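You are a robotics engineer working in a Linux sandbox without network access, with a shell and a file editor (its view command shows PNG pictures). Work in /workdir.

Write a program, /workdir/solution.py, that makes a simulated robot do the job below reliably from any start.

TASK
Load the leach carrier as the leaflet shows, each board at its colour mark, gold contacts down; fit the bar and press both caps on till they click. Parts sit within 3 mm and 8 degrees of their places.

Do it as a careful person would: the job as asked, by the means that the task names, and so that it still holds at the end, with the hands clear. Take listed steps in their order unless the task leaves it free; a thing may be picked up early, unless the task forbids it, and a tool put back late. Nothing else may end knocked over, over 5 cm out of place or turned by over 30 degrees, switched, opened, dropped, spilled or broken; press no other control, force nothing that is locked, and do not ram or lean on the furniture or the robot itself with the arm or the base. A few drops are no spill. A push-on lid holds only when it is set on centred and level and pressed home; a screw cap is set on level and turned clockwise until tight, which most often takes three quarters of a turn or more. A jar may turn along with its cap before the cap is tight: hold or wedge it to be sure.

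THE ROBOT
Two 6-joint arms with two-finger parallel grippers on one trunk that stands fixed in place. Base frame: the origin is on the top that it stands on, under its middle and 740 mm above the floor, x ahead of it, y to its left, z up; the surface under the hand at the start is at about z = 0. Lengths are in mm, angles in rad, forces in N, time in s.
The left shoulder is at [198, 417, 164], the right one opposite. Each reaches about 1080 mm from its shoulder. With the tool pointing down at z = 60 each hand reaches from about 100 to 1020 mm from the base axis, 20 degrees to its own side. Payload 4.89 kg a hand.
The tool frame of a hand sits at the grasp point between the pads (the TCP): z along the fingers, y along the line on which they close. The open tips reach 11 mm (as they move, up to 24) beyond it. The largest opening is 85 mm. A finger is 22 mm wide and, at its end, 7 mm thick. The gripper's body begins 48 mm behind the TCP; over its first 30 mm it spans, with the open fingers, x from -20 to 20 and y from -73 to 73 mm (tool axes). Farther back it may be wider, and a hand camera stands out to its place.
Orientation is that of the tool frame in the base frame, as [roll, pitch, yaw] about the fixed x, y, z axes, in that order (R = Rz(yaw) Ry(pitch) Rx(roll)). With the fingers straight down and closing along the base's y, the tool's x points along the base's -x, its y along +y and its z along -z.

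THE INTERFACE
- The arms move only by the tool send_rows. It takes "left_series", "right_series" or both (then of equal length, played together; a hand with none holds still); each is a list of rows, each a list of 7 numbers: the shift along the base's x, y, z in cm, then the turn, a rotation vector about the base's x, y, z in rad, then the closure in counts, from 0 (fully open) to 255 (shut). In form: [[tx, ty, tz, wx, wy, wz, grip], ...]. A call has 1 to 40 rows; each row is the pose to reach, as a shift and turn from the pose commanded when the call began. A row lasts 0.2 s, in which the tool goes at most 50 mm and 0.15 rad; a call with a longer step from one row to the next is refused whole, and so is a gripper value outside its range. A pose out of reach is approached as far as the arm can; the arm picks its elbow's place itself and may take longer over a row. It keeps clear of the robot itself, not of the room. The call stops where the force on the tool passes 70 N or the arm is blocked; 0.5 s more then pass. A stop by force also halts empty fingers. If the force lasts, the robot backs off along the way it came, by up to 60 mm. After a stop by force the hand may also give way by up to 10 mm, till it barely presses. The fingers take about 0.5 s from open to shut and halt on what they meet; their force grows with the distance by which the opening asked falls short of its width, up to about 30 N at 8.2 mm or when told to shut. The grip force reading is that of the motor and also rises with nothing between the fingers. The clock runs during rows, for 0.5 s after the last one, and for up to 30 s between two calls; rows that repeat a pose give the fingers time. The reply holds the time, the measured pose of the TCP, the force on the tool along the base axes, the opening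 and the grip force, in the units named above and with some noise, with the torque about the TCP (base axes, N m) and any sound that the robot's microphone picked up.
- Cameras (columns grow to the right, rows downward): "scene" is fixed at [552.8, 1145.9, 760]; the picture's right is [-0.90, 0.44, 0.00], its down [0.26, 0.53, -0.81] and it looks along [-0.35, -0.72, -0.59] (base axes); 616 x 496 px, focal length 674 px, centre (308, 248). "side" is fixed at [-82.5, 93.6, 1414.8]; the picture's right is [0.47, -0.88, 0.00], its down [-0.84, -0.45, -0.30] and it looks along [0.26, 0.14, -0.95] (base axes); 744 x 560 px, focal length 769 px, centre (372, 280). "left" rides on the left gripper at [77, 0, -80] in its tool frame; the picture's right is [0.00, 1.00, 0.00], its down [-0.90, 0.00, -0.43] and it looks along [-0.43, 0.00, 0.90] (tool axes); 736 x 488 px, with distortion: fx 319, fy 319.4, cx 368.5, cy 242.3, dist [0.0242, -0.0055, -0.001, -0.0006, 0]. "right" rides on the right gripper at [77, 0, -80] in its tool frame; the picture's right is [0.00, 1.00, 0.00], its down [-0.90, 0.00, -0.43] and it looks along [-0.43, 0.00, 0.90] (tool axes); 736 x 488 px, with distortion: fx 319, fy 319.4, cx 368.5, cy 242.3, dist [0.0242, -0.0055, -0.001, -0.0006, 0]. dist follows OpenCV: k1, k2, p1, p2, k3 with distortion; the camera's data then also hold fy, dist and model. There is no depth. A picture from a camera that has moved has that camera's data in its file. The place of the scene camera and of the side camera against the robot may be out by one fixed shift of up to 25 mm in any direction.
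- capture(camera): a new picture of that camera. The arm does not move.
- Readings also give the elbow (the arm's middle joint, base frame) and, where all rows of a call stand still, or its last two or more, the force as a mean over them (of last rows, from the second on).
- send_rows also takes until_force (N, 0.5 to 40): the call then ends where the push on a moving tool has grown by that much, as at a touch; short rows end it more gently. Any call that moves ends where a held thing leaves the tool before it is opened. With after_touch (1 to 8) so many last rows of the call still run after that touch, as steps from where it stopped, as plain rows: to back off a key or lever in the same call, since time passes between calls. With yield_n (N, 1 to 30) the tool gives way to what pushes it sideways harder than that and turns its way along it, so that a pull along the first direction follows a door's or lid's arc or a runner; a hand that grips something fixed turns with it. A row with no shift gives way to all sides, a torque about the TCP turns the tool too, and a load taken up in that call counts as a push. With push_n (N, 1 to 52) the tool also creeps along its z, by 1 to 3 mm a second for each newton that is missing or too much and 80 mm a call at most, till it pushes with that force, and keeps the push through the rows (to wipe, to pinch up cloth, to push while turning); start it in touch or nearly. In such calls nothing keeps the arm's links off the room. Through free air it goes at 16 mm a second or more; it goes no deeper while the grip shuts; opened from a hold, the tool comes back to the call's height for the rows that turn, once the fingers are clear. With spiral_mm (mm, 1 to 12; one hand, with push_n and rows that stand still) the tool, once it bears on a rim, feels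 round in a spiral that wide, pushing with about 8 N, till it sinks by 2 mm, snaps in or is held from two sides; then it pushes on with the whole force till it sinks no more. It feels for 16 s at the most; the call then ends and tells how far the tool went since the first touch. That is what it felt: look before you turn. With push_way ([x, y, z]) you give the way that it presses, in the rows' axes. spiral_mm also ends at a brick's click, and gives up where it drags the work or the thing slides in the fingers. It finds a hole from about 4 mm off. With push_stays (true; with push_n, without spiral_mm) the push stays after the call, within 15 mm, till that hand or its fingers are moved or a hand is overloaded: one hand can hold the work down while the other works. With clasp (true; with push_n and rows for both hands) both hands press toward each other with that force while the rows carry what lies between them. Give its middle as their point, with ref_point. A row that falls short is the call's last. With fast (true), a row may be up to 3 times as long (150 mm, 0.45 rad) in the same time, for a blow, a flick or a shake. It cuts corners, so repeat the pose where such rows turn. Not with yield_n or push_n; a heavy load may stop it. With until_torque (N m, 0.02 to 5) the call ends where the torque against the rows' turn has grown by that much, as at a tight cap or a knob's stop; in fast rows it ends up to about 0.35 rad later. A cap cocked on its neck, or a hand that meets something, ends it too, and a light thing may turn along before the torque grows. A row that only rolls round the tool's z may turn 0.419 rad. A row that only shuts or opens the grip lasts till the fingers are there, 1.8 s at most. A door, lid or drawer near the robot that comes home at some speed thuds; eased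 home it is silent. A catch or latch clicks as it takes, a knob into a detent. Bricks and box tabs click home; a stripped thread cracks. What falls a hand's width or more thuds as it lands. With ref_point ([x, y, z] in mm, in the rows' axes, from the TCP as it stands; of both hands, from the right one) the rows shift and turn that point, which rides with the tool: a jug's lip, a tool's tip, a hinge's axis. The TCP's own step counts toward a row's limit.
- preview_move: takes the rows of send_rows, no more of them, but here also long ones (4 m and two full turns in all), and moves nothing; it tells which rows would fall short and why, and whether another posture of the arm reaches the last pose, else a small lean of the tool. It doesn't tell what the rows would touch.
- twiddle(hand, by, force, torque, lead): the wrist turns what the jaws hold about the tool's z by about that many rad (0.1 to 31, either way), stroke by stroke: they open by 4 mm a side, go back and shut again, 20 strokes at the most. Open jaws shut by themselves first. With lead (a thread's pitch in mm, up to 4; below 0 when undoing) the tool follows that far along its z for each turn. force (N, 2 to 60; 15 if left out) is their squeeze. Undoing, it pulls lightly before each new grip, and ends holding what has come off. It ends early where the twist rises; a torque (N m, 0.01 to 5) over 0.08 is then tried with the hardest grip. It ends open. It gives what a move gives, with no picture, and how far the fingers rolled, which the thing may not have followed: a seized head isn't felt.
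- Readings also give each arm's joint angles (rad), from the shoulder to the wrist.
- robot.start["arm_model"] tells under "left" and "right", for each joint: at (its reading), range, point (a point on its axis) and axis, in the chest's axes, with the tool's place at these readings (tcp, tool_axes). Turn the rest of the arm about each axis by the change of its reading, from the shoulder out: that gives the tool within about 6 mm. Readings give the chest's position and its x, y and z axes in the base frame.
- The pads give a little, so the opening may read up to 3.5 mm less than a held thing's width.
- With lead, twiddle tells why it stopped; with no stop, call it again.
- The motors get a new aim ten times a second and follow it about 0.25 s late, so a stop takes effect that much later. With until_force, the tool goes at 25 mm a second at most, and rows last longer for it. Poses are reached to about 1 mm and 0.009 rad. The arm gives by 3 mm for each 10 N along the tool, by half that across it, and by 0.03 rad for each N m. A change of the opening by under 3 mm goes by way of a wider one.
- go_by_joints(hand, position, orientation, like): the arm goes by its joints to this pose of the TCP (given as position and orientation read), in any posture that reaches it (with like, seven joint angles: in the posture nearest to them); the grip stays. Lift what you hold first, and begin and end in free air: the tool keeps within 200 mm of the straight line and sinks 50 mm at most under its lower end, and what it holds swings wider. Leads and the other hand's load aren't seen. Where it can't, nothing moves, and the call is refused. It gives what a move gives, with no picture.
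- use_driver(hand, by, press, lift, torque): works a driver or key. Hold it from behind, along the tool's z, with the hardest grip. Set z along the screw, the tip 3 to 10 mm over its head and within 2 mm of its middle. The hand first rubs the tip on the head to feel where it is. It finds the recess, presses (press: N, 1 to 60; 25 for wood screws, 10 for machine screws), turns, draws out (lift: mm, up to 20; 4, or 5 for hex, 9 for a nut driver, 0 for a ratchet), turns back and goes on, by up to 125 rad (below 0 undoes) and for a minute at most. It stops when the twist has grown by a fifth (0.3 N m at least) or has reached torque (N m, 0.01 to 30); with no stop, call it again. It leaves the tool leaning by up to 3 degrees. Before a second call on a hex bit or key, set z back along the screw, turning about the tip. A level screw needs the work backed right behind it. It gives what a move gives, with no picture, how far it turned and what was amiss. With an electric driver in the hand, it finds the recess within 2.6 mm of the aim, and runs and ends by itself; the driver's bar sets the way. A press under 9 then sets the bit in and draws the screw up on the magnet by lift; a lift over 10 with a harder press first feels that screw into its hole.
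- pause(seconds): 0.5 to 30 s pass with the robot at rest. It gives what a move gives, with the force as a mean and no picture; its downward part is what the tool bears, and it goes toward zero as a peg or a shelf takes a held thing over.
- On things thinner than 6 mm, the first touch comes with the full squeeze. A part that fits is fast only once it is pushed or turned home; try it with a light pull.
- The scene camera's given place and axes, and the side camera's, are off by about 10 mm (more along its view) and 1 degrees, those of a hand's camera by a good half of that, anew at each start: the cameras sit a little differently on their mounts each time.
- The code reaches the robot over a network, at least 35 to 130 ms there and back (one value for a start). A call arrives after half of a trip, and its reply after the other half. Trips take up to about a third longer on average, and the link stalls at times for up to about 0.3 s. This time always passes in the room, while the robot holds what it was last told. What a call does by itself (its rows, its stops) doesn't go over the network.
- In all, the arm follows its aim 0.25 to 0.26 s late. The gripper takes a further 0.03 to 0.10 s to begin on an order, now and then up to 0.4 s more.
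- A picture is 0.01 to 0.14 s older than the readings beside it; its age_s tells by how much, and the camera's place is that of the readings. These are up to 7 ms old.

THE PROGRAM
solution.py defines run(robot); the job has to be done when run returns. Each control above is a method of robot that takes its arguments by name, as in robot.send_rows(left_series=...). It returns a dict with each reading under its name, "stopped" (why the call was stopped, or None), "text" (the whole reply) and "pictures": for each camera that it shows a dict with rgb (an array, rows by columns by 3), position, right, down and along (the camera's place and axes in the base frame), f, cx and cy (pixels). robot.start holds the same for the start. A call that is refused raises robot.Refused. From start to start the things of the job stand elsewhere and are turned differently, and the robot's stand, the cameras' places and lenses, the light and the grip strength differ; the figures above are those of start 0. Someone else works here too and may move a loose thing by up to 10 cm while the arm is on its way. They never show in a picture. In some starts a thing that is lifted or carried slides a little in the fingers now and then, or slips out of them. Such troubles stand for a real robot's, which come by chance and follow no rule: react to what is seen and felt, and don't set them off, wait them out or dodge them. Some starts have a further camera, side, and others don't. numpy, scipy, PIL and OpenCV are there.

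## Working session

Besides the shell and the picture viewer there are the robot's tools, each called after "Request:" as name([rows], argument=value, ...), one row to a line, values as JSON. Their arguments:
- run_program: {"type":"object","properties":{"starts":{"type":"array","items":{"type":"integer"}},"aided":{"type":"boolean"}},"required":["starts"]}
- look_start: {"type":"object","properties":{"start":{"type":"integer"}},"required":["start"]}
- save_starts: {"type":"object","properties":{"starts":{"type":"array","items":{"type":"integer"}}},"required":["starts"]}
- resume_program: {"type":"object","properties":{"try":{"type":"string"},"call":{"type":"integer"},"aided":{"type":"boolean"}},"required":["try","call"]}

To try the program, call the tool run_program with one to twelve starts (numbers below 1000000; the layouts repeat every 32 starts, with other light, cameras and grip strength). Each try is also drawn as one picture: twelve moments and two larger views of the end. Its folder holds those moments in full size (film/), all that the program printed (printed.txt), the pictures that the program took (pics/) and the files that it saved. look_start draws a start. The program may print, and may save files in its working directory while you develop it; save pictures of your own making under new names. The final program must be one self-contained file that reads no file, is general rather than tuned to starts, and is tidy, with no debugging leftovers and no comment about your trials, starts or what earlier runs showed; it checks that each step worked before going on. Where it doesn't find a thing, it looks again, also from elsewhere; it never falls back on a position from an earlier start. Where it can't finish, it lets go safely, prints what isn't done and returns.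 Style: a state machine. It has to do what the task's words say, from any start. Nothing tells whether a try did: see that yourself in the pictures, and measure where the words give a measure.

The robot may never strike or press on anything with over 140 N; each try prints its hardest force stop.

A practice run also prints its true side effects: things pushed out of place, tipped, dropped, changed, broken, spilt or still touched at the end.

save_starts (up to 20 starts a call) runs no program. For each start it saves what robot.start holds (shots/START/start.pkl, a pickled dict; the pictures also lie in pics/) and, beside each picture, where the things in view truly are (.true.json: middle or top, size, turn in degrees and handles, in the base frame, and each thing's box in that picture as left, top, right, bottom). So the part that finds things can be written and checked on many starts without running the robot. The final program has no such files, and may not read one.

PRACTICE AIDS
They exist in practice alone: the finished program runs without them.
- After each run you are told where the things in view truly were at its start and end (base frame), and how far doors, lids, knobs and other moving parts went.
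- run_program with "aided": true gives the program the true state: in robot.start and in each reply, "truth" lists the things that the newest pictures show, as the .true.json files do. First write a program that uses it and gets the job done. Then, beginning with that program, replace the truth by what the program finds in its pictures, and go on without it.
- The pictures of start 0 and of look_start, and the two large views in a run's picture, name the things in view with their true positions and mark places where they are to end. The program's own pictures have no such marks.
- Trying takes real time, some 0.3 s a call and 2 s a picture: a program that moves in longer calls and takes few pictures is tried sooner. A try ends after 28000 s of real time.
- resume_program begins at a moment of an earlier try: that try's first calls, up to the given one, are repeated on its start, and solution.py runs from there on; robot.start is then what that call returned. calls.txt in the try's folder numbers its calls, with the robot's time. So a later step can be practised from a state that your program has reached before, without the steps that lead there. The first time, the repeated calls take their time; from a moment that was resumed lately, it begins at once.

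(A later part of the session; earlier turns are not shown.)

```bash
cd /workdir; cat src/p6_job.py
```

```text
# ---------------------------------------------------------------------------------------------
# The state machine

class State(Enum):
    SURVEY = auto()
    CALIBRATE = auto()
    READ_MARKS = auto()
    READ_RACKS = auto()
    CHOOSE_BOARD = auto()
    PICK_BOARD = auto()
    INSERT_BOARD = auto()
    CHECK_BOARD = auto()
    RESEAT_BOARD = auto()
    FIND_STRAY = auto()
    PINCH_STRAY = auto()
    RIGHT_STRAY = auto()
    DRAG_STRAY = auto()
    LIFT_STRAY = auto()
    HAND_OVER = auto()
    PICK_BAR = auto()
    FIT_BAR = auto()
    CHECK_BAR = auto()
    PICK_CAP = auto()
    FIT_CAP = auto()
    PRESS_CAP = auto()
    WITHDRAW = auto()
    GIVE_UP = auto()
    END = auto()


CARRYING = (State.INSERT_BOARD, State.HAND_OVER, State.FIT_BAR, State.FIT_CAP)
MOST_VISITS = 12


class Job:
    """What is known of the bench, and one method for each state, which gives the next state.

    Every board is either in a filled berth or among the strays; one in the fingers is a stray too.
    """

    def __init__(self, robot):
        self.hands = [Hand(robot, "left"), Hand(robot, "right")]
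        self.hand = self.hands[0]
        self.carrier = new_carrier(np.eye(4))
        self.racks, self.strays = [], []
        self.bare_posts = [-POST_X, POST_X]
        self.visits = Counter()     # states entered since the last part was put in its place
        self.tried = []             # tool poses at which a stray board has been tried since then
        self.transfer = self.stray = self.post = self.lean = None
        self.held = None        # the pose of the held part in the tool's frame
        self.height = None      # how far the board just let go stands above its seat
        self.evidence = 0.0     # how clearly the marks show that the carrier's x points to its red end
        self.ground = None      # the bench round a stray board, seen from above

    @property
    def trays(self):
        return [self.carrier, *self.racks]

    @property
    def holder(self):
        return next((hand for hand in self.hands if hand.holding), None)

    def boards(self, colour):
        return [berth for rack in self.racks for berth in rack.berths if berth.filled and berth.colour == colour]

    def gaps(self, colour):
        return [berth for berth in self.carrier.berths if not berth.filled and berth.colour == colour]

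    def undone(self):
        steps = [f"{len(self.gaps(colour))} {colour} board(s)" for colour in LOADING_ORDER if self.gaps(colour)]
        return steps + ["the bar"] * (not self.carrier.bar_fitted) + ["a cap"] * len(self.bare_posts)

    def note_progress(self):
        self.visits.clear()
        self.tried.clear()

    # Choosing hands and poses

    def use(self, hand):
        """Puts this hand to work and the other out of its way."""
        for other in self.hands:
            if other is not hand:
                other.park()
        self.hand = hand
        return hand

    def easiest(self, tools, hands=None, cost=lambda tool: 0.0):
        """The easiest of these tool poses that a hand can reach; that hand is put to work."""
        options = [(hand.effort(tool) + cost(tool) + 1.5 * (hand is not self.hand), hand, tool)
                   for hand in hands or self.hands for tool in tools if hand.strain(tool) < TOO_STRAINED]
        for _, hand, tool in sorted(options, key=lambda option: option[0])[:12]:
            if self.use(hand).route(tool):
                return tool
        raise Trouble("no hand reaches a part")

    def approach_stray(self, tools, gap):
        """Brings a hand above the best of these tool poses at the stray board, and gives that pose."""
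        def cost(tool):
            tips = apply(tool, FINGERTIPS)
            repeats = sum(distance(tips, other) < 10 for other in self.tried)
            return distance(tips, self.stray.centre) / 10 + 20 * (1 - self.clear_share(apply(tool, FINGER_PRINTS))) + 6 * repeats
        tool = self.easiest(tools, cost=cost)
        self.tried.append(apply(tool, FINGERTIPS))
        self.hand.travel(raised(tool, HOVER), gap)
        return tool

    def plan(self, source, targets, grasps):
        """The easiest transfer that a hand can really make; that hand is put to work."""
        rankings = [rank_transfers(hand, source, targets, grasps) for hand in self.hands]
        for ranking in sorted(filter(None, rankings), key=lambda r: r[0][0] + 1.5 * (r[0][1].hand is not self.hand)):
            hand, verdicts = self.use(ranking[0][1].hand), {}
            for cost, transfer in ranking:
                for place in (transfer.source, transfer.target):
                    key = place, transfer.grasp.tobytes()
                    if key not in verdicts and len(verdicts) < 30:
                        verdicts[key] = bool(hand.route(raised(place.frame @ transfer.grasp, -2.0)))
                    if not verdicts.get(key):
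                        break
                else:
                    trace_log("PLAN", transfer.hand.name, transfer.source.colour, np.round(transfer.source.frame[:2, 3]), "->", transfer.target.x, transfer.target.y, "cost", round(cost, 1), "grasp", np.round(transfer.grasp[:3, 3]), np.round(transfer.grasp[0, 2], 2))  #DBG
                    return transfer
        raise Trouble(f"no hand can bring a {source.colour} board to the carrier")

    # Looking about

    def views(self, poses, hands=None, most=4):
        """Pictures from the easiest of these tool poses, by the hand at work first."""
        for hand in hands or sorted(self.hands, key=lambda h: h is not self.hand):
            costs = [hand.effort(tool) + 0.15 * k for k, tool in enumerate(poses)]
            for k in np.argsort(costs)[:most]:
                if costs[k] < TOO_STRAINED and self.use(hand).try_travel(poses[k], FULL_GAP):
                    yield hand.look()

    def overviews(self):
        """Pictures of the whole bench, each from another place."""
        yield from self.views([PARK["left"]], self.hands[:1])
        for spot, yaw in (((330, 300, 0), -1.0), ((330, -60, 0), 0.8), ((300, 120, 0), 0.0)):
            yield from itertools.islice(self.views([viewpoint(spot, yaw + turn, 520, 0.2) for turn in (0, 0.5, -0.5)]), 1)

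    def views_over(self, point, height, yaw=0.0):
        """Pictures from straight above a point, facing along yaw or against it if that is easy."""
        turns = np.radians([0, 180, 25, -25, 155, -155, 55, -55, 125, -125, 90, -90])
        return self.views([viewpoint(point, yaw + turn, height, 0.1) for turn in turns], most=3)

    def views_around(self, point, yaw):
        """One picture from above a point and one from either side of the line that runs along yaw."""
        views = list(itertools.islice(self.views_over(point, 230, yaw), 1))
        for side in (1, -1):
            poses = [viewpoint(point, yaw + side * np.pi / 2 + turn, 215, 0.42) for turn in (0, 0.4, -0.4, 0.8, -0.8)]
            views += itertools.islice(self.views(poses), 1)
        return views

    def relocate(self, tray):
        """Looks for a tray round its last place, and tells whether it was found."""
        others = [other for other in self.trays if other is not tray]
        for view in self.views_over(tray.centre, 290 if tray.is_carrier else 230, heading(tray.frame) + np.pi / 2):
            if tray.is_carrier:
                rough = spot_carrier(view, tray, tray.centre, 120)
                frame = None if rough is None else fit_carrier(view, tray, rough, 8.0)
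            else:
                frame = spot_boards(view, tray, tray.centre, 120, others)
            if frame is not None:
                tray.frame = frame
                return True
        return False

    def sight_carrier(self, view):
        """Brings the carrier's frame up to date, looking again from above if this view is not enough for that.
        Tells whether the hand at work can go on from this view."""
        hand, before = self.hand, self.carrier.frame
        frame = fit_carrier(view, self.carrier, before)
        if frame is not None:
            self.carrier.frame = frame
            return True
        if not self.relocate(self.carrier):
            raise Trouble("the carrier is lost from sight")
        ends = [(-POST_X, 0.0, 0.0), (POST_X, 0.0, 0.0)]
        return np.abs(apply(before, ends) - apply(self.carrier.frame, ends)).max() < 3.0 and self.use(hand).try_travel(view.tool)

    # States: finding the carrier and the boards

    def survey(self):
        for view in self.overviews():
            frame = spot_carrier(view, self.carrier, BENCH_MIDDLE, 230)
            if frame is not None:
                self.carrier.frame = frame
                return State.CALIBRATE
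        raise Trouble("the carrier is nowhere to be seen")

    def calibrate(self):
        carrier, self.evidence = self.carrier, 0.0
        for hand in sorted(self.hands, key=lambda h: h is not self.hand):
            views = []
            for quarter, (aside, height, lean) in enumerate(2 * [(100, 300, 0.15), (0, 175, 0.6)]):
                yaw = heading(carrier.frame) + quarter * np.pi / 2
                poses = [viewpoint(apply(carrier.frame @ pose(yaw=quarter * np.pi / 2), (0, share * aside, TRAY_TOP)),
                                   yaw + turn, height + more, lean + leaning)
                         for share in (1, 0)
                         for more, leaning in ((0, 0), (20, 0.25), (50, -0.3)) for turn in (0, 0.3, -0.3)]
                views += itertools.islice(self.views(poses, [hand]), 1)
            result = calibrate(views, carrier)
            if result is None:
                raise Trouble(f"the {hand.name} camera could not be calibrated")
            hand.mount, carrier.frame = result
            hand.gains = hand.gains * white_balance(views, carrier)
            self.evidence += sum(mark_evidence(view, carrier) for view in views)
        return State.READ_MARKS

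    def read_marks(self):
        """Tells the carrier's red end from its green one, by the marks on one of its long sides."""
        carrier = self.carrier
        for side in (1, -1):
            poses = [viewpoint(apply(carrier.frame, (0.0, side * TRAY_HALF_WIDTH, 9.0)),
                               heading(carrier.frame) - side * np.pi / 2 + turn, height, lean)
                     for turn in (0, 0.5, -0.5, 0.9, -0.9, 1.2, -1.2) for height, lean in ((200, 0.6), (260, 0.75))]
            views = self.views(poses, most=3)
            while abs(self.evidence) < 0.5 and (view := next(views, None)):
                if self.sight_carrier(view):
                    self.evidence += mark_evidence(view, carrier)
        trace_log("marks", self.evidence)  #DBG
        if abs(self.evidence) < 0.5:
            raise Trouble("the carrier's colour marks cannot be read")
        if self.evidence < 0:
            carrier.frame = carrier.frame @ HALF_TURN
        return State.READ_RACKS

    def read_racks(self):
        self.racks = []
        for overview in self.overviews():
            for middle in spot_racks(overview, self.carrier):
                if not any(rack.covers(middle, 20.0) for rack in self.racks):
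                    self.add_rack(middle)
            if all(len(self.boards(colour)) >= len(self.gaps(colour)) for colour in LOADING_ORDER):
                return State.CHOOSE_BOARD
        raise Trouble("not all boards were found")

    def add_rack(self, middle):
        rack = next(filter(None, (identify_rack(view, middle) for view in self.views_over(middle, 190))), None)
        if rack is None:
            return
        poses = [viewpoint(rack.centre + (0, 0, BOARD_TOP), heading(rack.frame) + turn, 200, lean)
                 for lean in (0.55, 0.7) for turn in (0, np.pi, 0.4, -0.4, np.pi + 0.4, np.pi - 0.4)]
        for view in self.views(poses):
            berths = read_rack(view, rack)
            if berths:
                rack.berths = berths
                trace_log("RACK", np.round(rack.centre, 1), round(np.degrees(heading(rack.frame)), 1), [(b.colour[0], b.chips, b.filled) for b in rack.berths])  #DBG
                self.racks.append(rack)
                return

    # States: loading the boards

    def choose_board(self):
        colour = next((colour for colour in LOADING_ORDER if self.gaps(colour)), None)
        if colour is None:
            return State.PICK_BAR
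        self.stray = next((stray for stray in self.strays if stray.colour == colour), None)
        if self.stray:
            return State.FIND_STRAY
        # The board that is farthest from the right arm has the fewest berths to choose from.
        source = max(self.boards(colour), key=lambda berth: distance(berth.frame[:3, 3], ARM_BASE["right"]))
        self.transfer = self.plan(source, self.gaps(colour), board_grasps(source.length))
        return State.PICK_BOARD

    def vacate(self, berth):
        """Counts a berth's board among the strays from now on."""
        berth.filled = False
        self.strays.append(Stray(berth.colour, berth.frame))
        return self.strays[-1]

    def fill(self, berth, stray):
        berth.filled = True
        self.strays.remove(stray)

    def pinch_faces(self, board, grasp, gap):
        """Takes the board that stands at this frame by its faces."""
        depth = -apply(grasp, FINGERTIPS)[2]
        self.hand.pinch(board @ grasp, gap, -(depth + 5.0) * board[:3, 2], FACE_PINCH, (1.5, 0.7, 2.0))
        along, _, height = apply(inverse(self.hand.tool @ inverse(grasp)), board[:3, 3])
        self.held = inverse(grasp) @ pose(along, 0.0, height)

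    def pick_board(self):
        hand, source, grasp = self.hand, self.transfer.source, self.transfer.grasp
        hand.travel(raised(source.frame @ grasp, HOVER), LOOKING_GAP)
        view = hand.look()
        board = standing_board(view, source)
        if board is None or not rack_matches(view, source.tray):
            before = source.frame
            self.relocate(source.tray)
            if distance(before[:3, 3], source.frame[:3, 3]) > 3.0 or self.visits[State.PICK_BOARD] == 1:
                return State.CHOOSE_BOARD
            if board is None:
                self.vacate(source)
                return State.CHOOSE_BOARD
            self.use(hand).travel(view.tool, LOOKING_GAP)
        self.pinch_faces(board, grasp, PICK_GAP)
        self.stray = self.vacate(source)
        hand.rise()
        return State.INSERT_BOARD

    def backdrops(self):
        """Tool poses from which the held board's end stands out against a plain strip of the carrier."""
        carrier, target = self.carrier, self.transfer.target
        taken = [berth.x for berth in carrier.berths if berth.filled]
        strips = [*(carrier.slot_xs[1:] - CARRIER_PITCH / 2), -120.0, 120.0]
        for x in sorted(strips, key=lambda x: abs(x - target.x) + 300 * any(abs(x - t) < 15 for t in taken)):
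            board = shifted(target.frame, (x - target.x) * carrier.frame[:3, 0] + (0, 0, HOVER))
            eye = apply(inverse(board), self.hand.eye_at(board @ inverse(self.held)))
< truncated lines 311-416 >
... edge_grasps(lying, self.stray.length, self.trays)
                if min(hand.effort(tool) for hand in self.hands) < EASY]

    def pinch_stray(self):
        """Takes a board that still stands, more or less."""
        stray = self.stray
        gap, grasps = stray_grasps(stray, self.trays)
        self.transfer = self.plan(stray, self.gaps(stray.colour), grasps)
        hand, grasp = self.hand, self.transfer.grasp
        hand.travel(stray.frame @ pose(z=HOVER) @ grasp, LOOKING_GAP)
        board = standing_board(hand.look(), stray)
        self.pinch_faces(stray.frame if board is None else board, grasp, gap)
        hand.rise()
        return State.INSERT_BOARD

    def right_stray(self):
        """Borrows the board on which the stray leans, pushes the stray upright with it and puts it back."""
        stray, prop = self.stray, prop_of(self.stray, self.trays)
        along, across, _ = apply(inverse(prop.frame), stray.centre)
        along = np.clip(along, 12 - prop.length / 2, prop.length / 2 - 12)
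        tools = [prop.frame @ pose(along + offset, yaw=yaw) @ tool_pose(0.0, 0.0, tip_reach(0.0) - PROP_DEPTH)
                 for offset in (0.0, 30.0, -30.0) for yaw in (0.0, np.pi) if abs(along + offset) < prop.length / 2 - 11]
        tool = self.easiest([tool for tool in tools if not prop.tray.is_carrier or clears_posts(tool, prop.tray)],
                            cost=lambda tool: distance(tool[:3, 3], stray.centre) / 10)
        hand, grasp = self.hand, inverse(prop.frame) @ tool
        hand.travel(raised(tool, HOVER), LOOKING_GAP)
        board = standing_board(hand.look(), prop)
        self.pinch_faces(prop.frame if board is None else board, grasp, 14.0)
        self.stray = self.vacate(prop)
        gripped = hand.tool
        clear = raised(gripped, TRAY_TOP + 2.0 - SLOT_FLOOR)
        hand.move(clear)
        hand.feel(np.sign(across) * (prop.tray.pitch - 2.0) * prop.frame[:3, 1] + (0, 0, 14.0), 3.0)
        hand.move(raised(clear, 14.0))
        hand.settle(clear, apply(self.held, (0, 0, -BOARD_HEIGHT)), (0.4, 0.9, 0.9))
        hand.feel_down(gripped[2, 3] + 1.0, 2.0)
        hand.set_gap(RELEASE_GAP)
        height = hand.touch(gripped, BOARD_TOP)
        if height is not None and abs(height) < (0.9 if prop.tray.is_carrier else 4.0):
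            self.fill(prop, self.stray)
        hand.rise()
        return State.CHOOSE_BOARD

    def clear_share(self, points):
        """The share of these points that lies on a tray, on the stray board or on the bare bench."""
        own = np.abs(apply(inverse(self.stray.frame), points)[:, 0]) < self.stray.length / 2 + 5
        own &= np.linalg.norm(np.cross(points - self.stray.centre, self.stray.frame[:3, 0]), axis=1) < 22
        return np.mean(own | (ground_level(points, self.trays) > 0) | (self.ground.pick(self.ground.bareness(), points) > 0))

    def drag_stray(self):
        """Draws a fallen board to where it lies flat and free, with the fingertips pressed on it."""
        stray, trays = self.stray, self.trays
        lying = lying_frame(stray, trays)
        shifts = drags(lying, stray.length, trays, self.edge_grasps, self.clear_share) if lying is not None else []
        shifts = shifts[:3] + slides(stray)
        shift = shifts[(self.visits[State.DRAG_STRAY] - 1) // 2 % len(shifts)]
        tool, hand = self.approach_stray(pressing_tools(stray, trays), 0.0), self.hand
        trace_log("DRAG", np.round(shift))  #DBG
        if not hand.feel_down(tool[2, 3] - 12.0, 3.0, 3.0):
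            raise Trouble("the fingertips missed a fallen board")
        hand.wipe(shift, 4.0)
        stray.frame = shifted(stray.frame, shift)
        hand.rise()
        return State.FIND_STRAY

    def lift_stray(self):
        """Takes a board that lies flat by its long edges."""
        stray = self.stray
        lying = lying_frame(stray, self.trays)
        tool, hand = self.approach_stray(self.edge_grasps(lying), EDGE_GAP), self.hand
        if not hand.feel_down(tool[2, 3] + 10.0, 3.0, 4.0):
            hand.settle(raised(tool, 8.0), FINGERTIPS, (1.5, 1.0, 2.0))
            hand.feel_down(tool[2, 3] - 3.0, 2.0, 1.0)
        if hand.tool[2, 3] > tool[2, 3] + 1.5:
            raise Trouble("the fingers met something beside a fallen board")
        hand.grasp(BOARD_HEIGHT - 1.4, BOARD_HEIGHT + 2.0, BOARD_HEIGHT - 2.7)
        flat = inverse(hand.tool) @ raised(lying, 1.0)
        flat[1, 3] = 0.0
        self.held = flat
        hand.rise()
        view = hand.look()
        side = contacts_side(view, view.tool @ flat, stray.length)
        self.held = flat @ pose(roll=side * np.pi / 2) @ pose(z=BOARD_HEIGHT / 2)
        return State.HAND_OVER

    def hand_over(self):
        """Passes a board that is held by its edges to the other hand, which takes it by its faces."""
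        giver, colour = self.use(self.holder), self.stray.colour
        taker = next(hand for hand in self.hands if hand is not giver)
        grip = inverse(self.held)
        side = apply(grip, FINGERTIPS)[0]
        grasps = [(cost, grasp) for cost, grasp in board_grasps(self.stray.length)
                  if cost < 1 and (side - grasp[0, 3]) * np.sign(side) > HANDS_APART]
        retreat = pose(z=-HOVER)
        options = [(giver.effort(frame @ grip) + giver.effort(frame @ grip @ retreat) + cost, transfer)
                   for frame in handover_frames(giver, self.held)
                   for cost, transfer in rank_transfers(taker, Stray(colour, frame), self.gaps(colour), grasps)[:2]]
        for _, transfer in sorted(options, key=lambda option: option[0])[:12]:
            board, grasp = transfer.source.frame, transfer.grasp
            if (giver.try_travel(board @ grip)
                    and taker.can_pass([board @ pose(z=HOVER) @ grasp, board @ grasp], unwind=True)):
                break
        else:
            raise Trouble("the hands cannot meet")
        trace_log("HANDOVER", giver.name, np.round(board[:3, 3]), np.round(grasp[:3, 3]), round(_, 1))  #DBG
        board, self.transfer, self.hand = giver.tool @ self.held, transfer, taker
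        taker.travel(board @ pose(z=HOVER) @ grasp, LOOKING_GAP)
        taker.look()  #DBG
        try:
            self.pinch_faces(board, grasp, 24.0)
        except Trouble:
            taker.move(board @ pose(z=HOVER) @ grasp)
            raise
        taker.picked_at = giver.picked_at
        giver.set_gap(EDGE_GAP + 4)
        giver.move(giver.tool @ retreat, slack=2 * HOVER)
        return State.INSERT_BOARD

    # States: the bar

    def bar_seats(self):
        return [self.carrier.frame @ pose(z=POST_SHOULDER, yaw=yaw) @ BAR_GRASP for yaw in (0.0, np.pi)]

    def pick_bar(self):
        bar = next((f for f in (spot_bar(view, self.trays) for view in self.overviews()) if f is not None), None)
        if bar is None:
            self.relocate(self.carrier)
            return State.CHECK_BAR
        hands = [hand for hand in self.hands if min(map(hand.strain, self.bar_seats())) < TOO_STRAINED / 2]
        tool = self.easiest([bar @ BAR_GRASP, bar @ HALF_TURN @ BAR_GRASP], hands)
        hand, bar = self.hand, tool @ inverse(BAR_GRASP)
        hand.travel(bar @ pose(-40.0, 0.0, 70.0) @ BAR_GRASP, FULL_GAP)
        bar = fit_bar(hand.look(), bar)
        if bar is None:
            raise Trouble("the bar is not where it was")
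        hand.pinch(bar @ BAR_GRASP, BAR_GAP, (0.0, 0.0, -24.0), (HANDLE_WIDTH - 4, HANDLE_WIDTH + 2), (0.6, 1.0, 2.0))
        along, _, height = apply(inverse(hand.tool @ inverse(BAR_GRASP)), bar[:3, 3])
        self.held = inverse(BAR_GRASP) @ pose(along, 0.0, height)
        hand.rise(SAFE_HEIGHT + 20)
        return State.FIT_BAR

    def lower_over_pins(self, seat):
        """Lowers the held part to its seat, feeling round in ever wider ovals while it stays on top of a pin."""
        hand, entry = self.hand, PIN_TOP + 10.0 - (seat @ self.held)[2, 3]
        hand.move(raised(seat, entry + 12.0))
        hand.settle(raised(seat, entry), self.held[:3, 3], (0.4, 0.4, 1.5))
        hand.feel_down(seat[2, 3] - 2.0, 5.0, 1.5)
        for length, width in ((1.2, 1.2), (2.2, 2.2), (3.3, 1.0), (3.3, 3.3), (4.5, 1.5), (6.0, 1.5), (7.5, 1.5)):
            trace_log("LOWERED", length, np.round(hand.tool[:3, 3] - seat[:3, 3], 2), hand.heard_snap)  #DBG
            if hand.tool[2, 3] > seat[2, 3] + 7.5:
                hand.circle_round(seat[:3, 3], length, width, 4.0)
                hand.feel_down(seat[2, 3] - 2.0, 3.0, 1.5)
            else:  #DBG
                break  #DBG
        if hand.tool[2, 3] > seat[2, 3] + 7.5:
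            raise Trouble("a part does not go over its pin")

    def fit_bar(self):
        hand = self.use(self.holder)
        bar = self.easiest(self.bar_seats(), [hand]) @ inverse(BAR_GRASP)
        hand.travel(bar @ pose(-45.0, 0.0, 55.0) @ inverse(self.held))
        if not self.sight_carrier(hand.look()):
            return State.FIT_BAR
        seat = turned_like(self.carrier.frame @ pose(z=POST_SHOULDER), bar) @ inverse(self.held)
        hand.move(raised(seat, 55.0))
        self.lower_over_pins(seat)
        if not carrier_in_place(hand.look(), self.carrier, 7.0) and self.visits[State.FIT_BAR] < 4:
            raise Trouble("the carrier has moved")
        hand.set_gap(BAR_GAP)
        return State.CHECK_BAR

    def check_bar(self):
        tool = self.easiest(self.bar_seats())
        if distance(self.hand.tool[:3, 3], tool[:3, 3]) > 12:
            self.hand.travel(raised(tool, HOVER))
        height = self.hand.touch(tool, POST_SHOULDER + HANDLE_TOP)
        self.hand.rise(SAFE_HEIGHT + 20)
        if height is None or abs(height) > 2.0:
            raise Trouble("the bar is not on its posts")
        self.carrier.bar_fitted = True
        self.note_progress()
        return State.PICK_CAP

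    # States: the caps

    def cap_seat(self, post):
        return apply(self.carrier.frame, (post, 0.0, POST_SHOULDER + BAR_THICKNESS))

    def cap_seats(self, post, lean):
        return cap_grasps(self.cap_seat(post), lean, heading(self.carrier.frame))

    def pick_cap(self):
        if not self.bare_posts:
            return State.WITHDRAW
        for view in self.overviews():
            places = spot_caps(view, self.trays)[:len(self.bare_posts)]
            if places:
                break
        else:
            raise Trouble("no cap is to be seen")
        place = max(places, key=lambda p: distance(p, ARM_BASE["right"]))
        top = TopView(view, 0.0, CAP_AREA, 3.0)
        crowded = top.valid & ~top.bareness() & ~top.near(place, 20)
        for lean in CAP_LEANS:
            strains = {(hand, post): min(map(hand.strain, self.cap_seats(post, lean))) for hand in self.hands for post in self.bare_posts}
            hands = [hand for hand in self.hands if min(strains[hand, post] for post in self.bare_posts) < TOO_STRAINED / 2]
            try:
                tool = self.easiest(cap_grasps(place, lean), hands,
                                    lambda tool: 20 * top.pick(crowded, apply(tool, GRIPPER_OUTLINE)).mean())
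                break
            except Trouble:
                if lean == CAP_LEANS[-1]:
                    raise
        hand, self.lean = self.hand, lean
        self.post = min(self.bare_posts, key=lambda post: strains[hand, post])
        hand.travel(raised(tool, 70.0), 60.0)
        exact = fit_cap(hand.look(), place)
        if exact is None:
            raise Trouble("a cap is not where it was")
        hand.pinch(shifted(tool, exact - place), CAP_GAP, (0.0, 0.0, -18.0),
                   (2 * CAP_RADIUS - 4, 2 * CAP_RADIUS + 2), (0.6, 1.0, 2.0))
        self.held = pose(*apply(inverse(hand.tool), exact) * (1, 0, 1))
        hand.rise(SAFE_HEIGHT + 20)
        return State.FIT_CAP

    def fit_cap(self):
        hand = self.use(self.holder)
        tool = self.easiest(self.cap_seats(self.post, self.lean), [hand])
        hand.travel(raised(tool, 50.0))
        if not self.sight_carrier(hand.look()):
            return State.FIT_CAP
        seat = shifted(tool, self.cap_seat(self.post) - apply(tool, self.held[:3, 3]))
        hand.heard_snap = False
        self.lower_over_pins(seat)
        if not hand.heard_snap:
            hand.feel_down(seat[2, 3] - 10.0, 20.0, 1.0)
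        trace_log("CAP", np.round(hand.tool[:3, 3] - seat[:3, 3], 2), hand.heard_snap)  #DBG
        hand.set_gap(CAP_GAP)
        return State.PRESS_CAP

    def press_cap(self):
        """Feels for the cap's top, and presses on it unless the cap has clicked already."""
        hand, seat = self.hand, self.cap_seat(self.post)
        height = hand.touch(shifted(hand.tool, (seat - hand.tool[:3, 3]) * (1, 1, 0)), seat[2] + CAP_HEIGHT)
        if height is not None and height > -2.5 and not hand.heard_snap:
            hand.feel_down(hand.tool[2, 3] - 16.0, 35.0, 1.0)
        hand.rise(SAFE_HEIGHT + 20)
        if height is None or not hand.heard_snap:
            raise Trouble("a cap has not clicked")
        self.bare_posts.remove(self.post)
        self.note_progress()
        return State.PICK_CAP

    # States: ending, and what follows trouble

    def withdraw(self):
        for hand in self.hands:
            hand.park()
        return State.END

    def give_up(self):
        """Sets down what is still held where it was picked up."""
        hand = self.holder
        if hand:
            self.use(hand).try_travel(raised(hand.picked_at, HOVER))
            hand.feel_down(hand.picked_at[2, 3] - 10.0, 3.0, 3.0)
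            hand.set_gap(hand.gap + 6.0)
            hand.rise(SAFE_HEIGHT + 20)
        return State.WITHDRAW

    def recover(self, state, trouble):
        """The state to go on with after trouble in this one."""
        if state in (State.GIVE_UP, State.WITHDRAW):
            return State.END
        if isinstance(trouble, Dropped) and self.stray in self.strays:
            self.stray.frame = trouble.tool @ self.held
        if self.holder and state in CARRYING:
            return state
        if self.holder:
            self.holder.set_gap(self.holder.gap + 4.0)
        if state in (State.SURVEY, State.CALIBRATE, State.READ_MARKS):
            return State.SURVEY
        if state is State.READ_RACKS:
            return State.READ_RACKS
        return State.PICK_CAP if self.carrier.bar_fitted else State.CHOOSE_BOARD


def run(robot):
    job, state = Job(robot), State.SURVEY
    job, state = resume(robot, job, state)  #DBG
    while state is not State.END:
        checkpoint(job, state)  #DBG
        job.visits[state] += 1
        if job.visits[state] > MOST_VISITS:
            state = State.GIVE_UP
        try:
            state = getattr(job, state.name.lower())()
        except (Trouble, robot.Refused) as trouble:
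            print(f"{state.name}: {trouble}")
            trace_log("TROUBLE", state.name, repr(trouble))  #DBG
            state = job.recover(state, trouble)
    print("Not done: " + ", ".join(job.undone()) if job.undone() else "The carrier is loaded and closed.")
```

```bash
cd /workdir; sed -n 308,420p src/p6_job.py
```

```text
        for x in sorted(strips, key=lambda x: abs(x - target.x) + 300 * any(abs(x - t) < 15 for t in taken)):
            board = shifted(target.frame, (x - target.x) * carrier.frame[:3, 0] + (0, 0, HOVER))
            eye = apply(inverse(board), self.hand.eye_at(board @ inverse(self.held)))
            yield board @ pose(y=0.4 * eye[1]) @ inverse(self.held)

    def insert_board(self):
        hand, target, shifts = self.use(self.holder), self.transfer.target, []
        for tool in itertools.islice((tool for tool in self.backdrops() if hand.try_travel(tool)), 4):
            view = hand.look()
            if not self.sight_carrier(view):
                return State.INSERT_BOARD
            shift = held_board_shift(view, view.tool @ self.held, target.length)
            trace_log("end shift", shift and round(shift, 1))  #DBG
            if shift is not None:
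                if abs(shift) < 3.5 or any(abs(shift - other) < 1.5 for other in shifts):
                    self.held = self.held @ pose(shift)
                    break
                shifts.append(shift)
        seat, foot = target.frame @ inverse(self.held), apply(self.held, (0, 0, -BOARD_HEIGHT))
        entry = (TRAY_TOP + 1.5 if target.colour == "yellow" else STOP_TOP + 2.0) - SLOT_FLOOR
        hand.travel(raised(seat, HOVER))
        for height, step, room in ((18.0, 4.0, (1.0, 1.0, 2.5)), (entry, 2.0, (0.3, 0.9, 0.9))):
            if hand.feel_down(seat[2, 3] + height + 1.0, 3.0, step):
                break
            hand.settle(raised(seat, height), foot, room)
        if hand.tool[2, 3] > seat[2, 3] + 18.0:
            raise Trouble("something is in the way of a board")
        if not carrier_in_place(hand.look(), self.carrier, 2.5) and self.visits[State.INSERT_BOARD] < 4:
            raise Trouble("the carrier has moved")
        hand.set_gap(RELEASE_GAP)
        self.stray.frame = target.frame
        return State.CHECK_BOARD

    def board_height(self, along):
        """How far the board's top edge stands above its seat, felt that far along from the grasp."""
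        target = self.transfer.target
        height = self.hand.touch(target.frame @ pose(along) @ self.transfer.grasp, BOARD_TOP)
        if height is None or not -2.5 < height < 10.5:
            raise Trouble("a board is not in its slot")
        return height

    def check_board(self):
        self.height = self.board_height(0.0)
        if self.height > 0.9:
            return State.RESEAT_BOARD if self.visits[State.RESEAT_BOARD] < 3 else State.FIND_STRAY
        self.fill(self.transfer.target, self.stray)
        self.note_progress()
        self.hand.rise()
        return State.CHOOSE_BOARD

    def reseat_board(self):
        """Draws a board that rests on a stop toward its lower end."""
        hand, target, grasp = self.hand, self.transfer.target, self.transfer.grasp
        along = -np.sign(grasp[0, 3] or 1.0) * min(30.0, 0.25 * target.length)
        slope = (self.board_height(along) - self.height) / along
        hand.move(raised(hand.tool, 10.0))
        tool = target.frame @ grasp
        tool = raised(tool, BOARD_TOP + self.height - 8.5 - apply(tool, FINGERTIPS)[2])
        hand.pinch(tool, 12.0, (0.0, 0.0, -18.0), FACE_PINCH)
        hand.feel(-np.sign(slope) * 9.0 * target.frame[:3, 0] + (0, 0, 0.5), 2.5, 0.7)
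        hand.set_gap(RELEASE_GAP)
        return State.CHECK_BOARD

    # States: a board that has fallen

    def find_stray(self):
        stray = self.stray
        yaw = np.arctan2(stray.frame[1, 0], stray.frame[0, 0])
        places = [stray.centre, self.transfer.source.frame[:3, 3], self.transfer.target.frame[:3, 3],
                  *stray.centre + 130.0 * circle(5)]
        searched = []
        for place in (np.array([x, y, TRAY_TOP]) for x, y, _ in places):
            if all(distance(place, other) > 60 for other in searched):
                searched.append(place)
                views = self.views_around(place, yaw)
                frame = find_stray(views, stray.colour, self.trays, place, 110.0)
                if frame is not None:
                    break
        else:
            self.relocate(self.carrier)
            raise Trouble(f"a {stray.colour} board is nowhere to be seen")
        stray.frame = turned_like(frame, stray.frame)
        if distance(stray.centre, place) > 60:
            return State.FIND_STRAY
        self.ground = TopView(views[0], 0.0, around(place, 220), 3.0)
        return self.next_for_stray()

    def next_for_stray(self):
        """The state that suits the way in which the stray board stands or lies."""
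        stray, trays = self.stray, self.trays
        berth = berth_under(stray, trays)
        if berth and not berth.tray.is_carrier:
            self.fill(berth, stray)
            return State.CHOOSE_BOARD
        if berth and self.visits[State.RESEAT_BOARD] < 3 and self.visits[State.CHECK_BOARD] < 5:
            self.transfer = self.plan(berth, [berth], board_grasps(berth.length))
            self.hand.travel(raised(berth.frame @ self.transfer.grasp, HOVER), 0.0)
            return State.CHECK_BOARD
        if prop_of(stray, trays):
            return State.RIGHT_STRAY
        if stray_grasps(stray, trays)[1]:
            return State.PINCH_STRAY
        lying = lying_frame(stray, trays)
        patient = self.visits[State.LIFT_STRAY] < 2 + self.visits[State.DRAG_STRAY]
        return State.LIFT_STRAY if lying is not None and patient and self.edge_grasps(lying) else State.DRAG_STRAY

    def edge_grasps(self, lying):
        """The edge grasps on the stray board, if it lay at this frame, that are easy for some hand."""
        return [tool for tool in edge_grasps(lying, self.stray.length, self.trays)
                if min(hand.effort(tool) for hand in self.hands) < EASY]

    def pinch_stray(self):
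        """Takes a board that still stands, more or less."""
```

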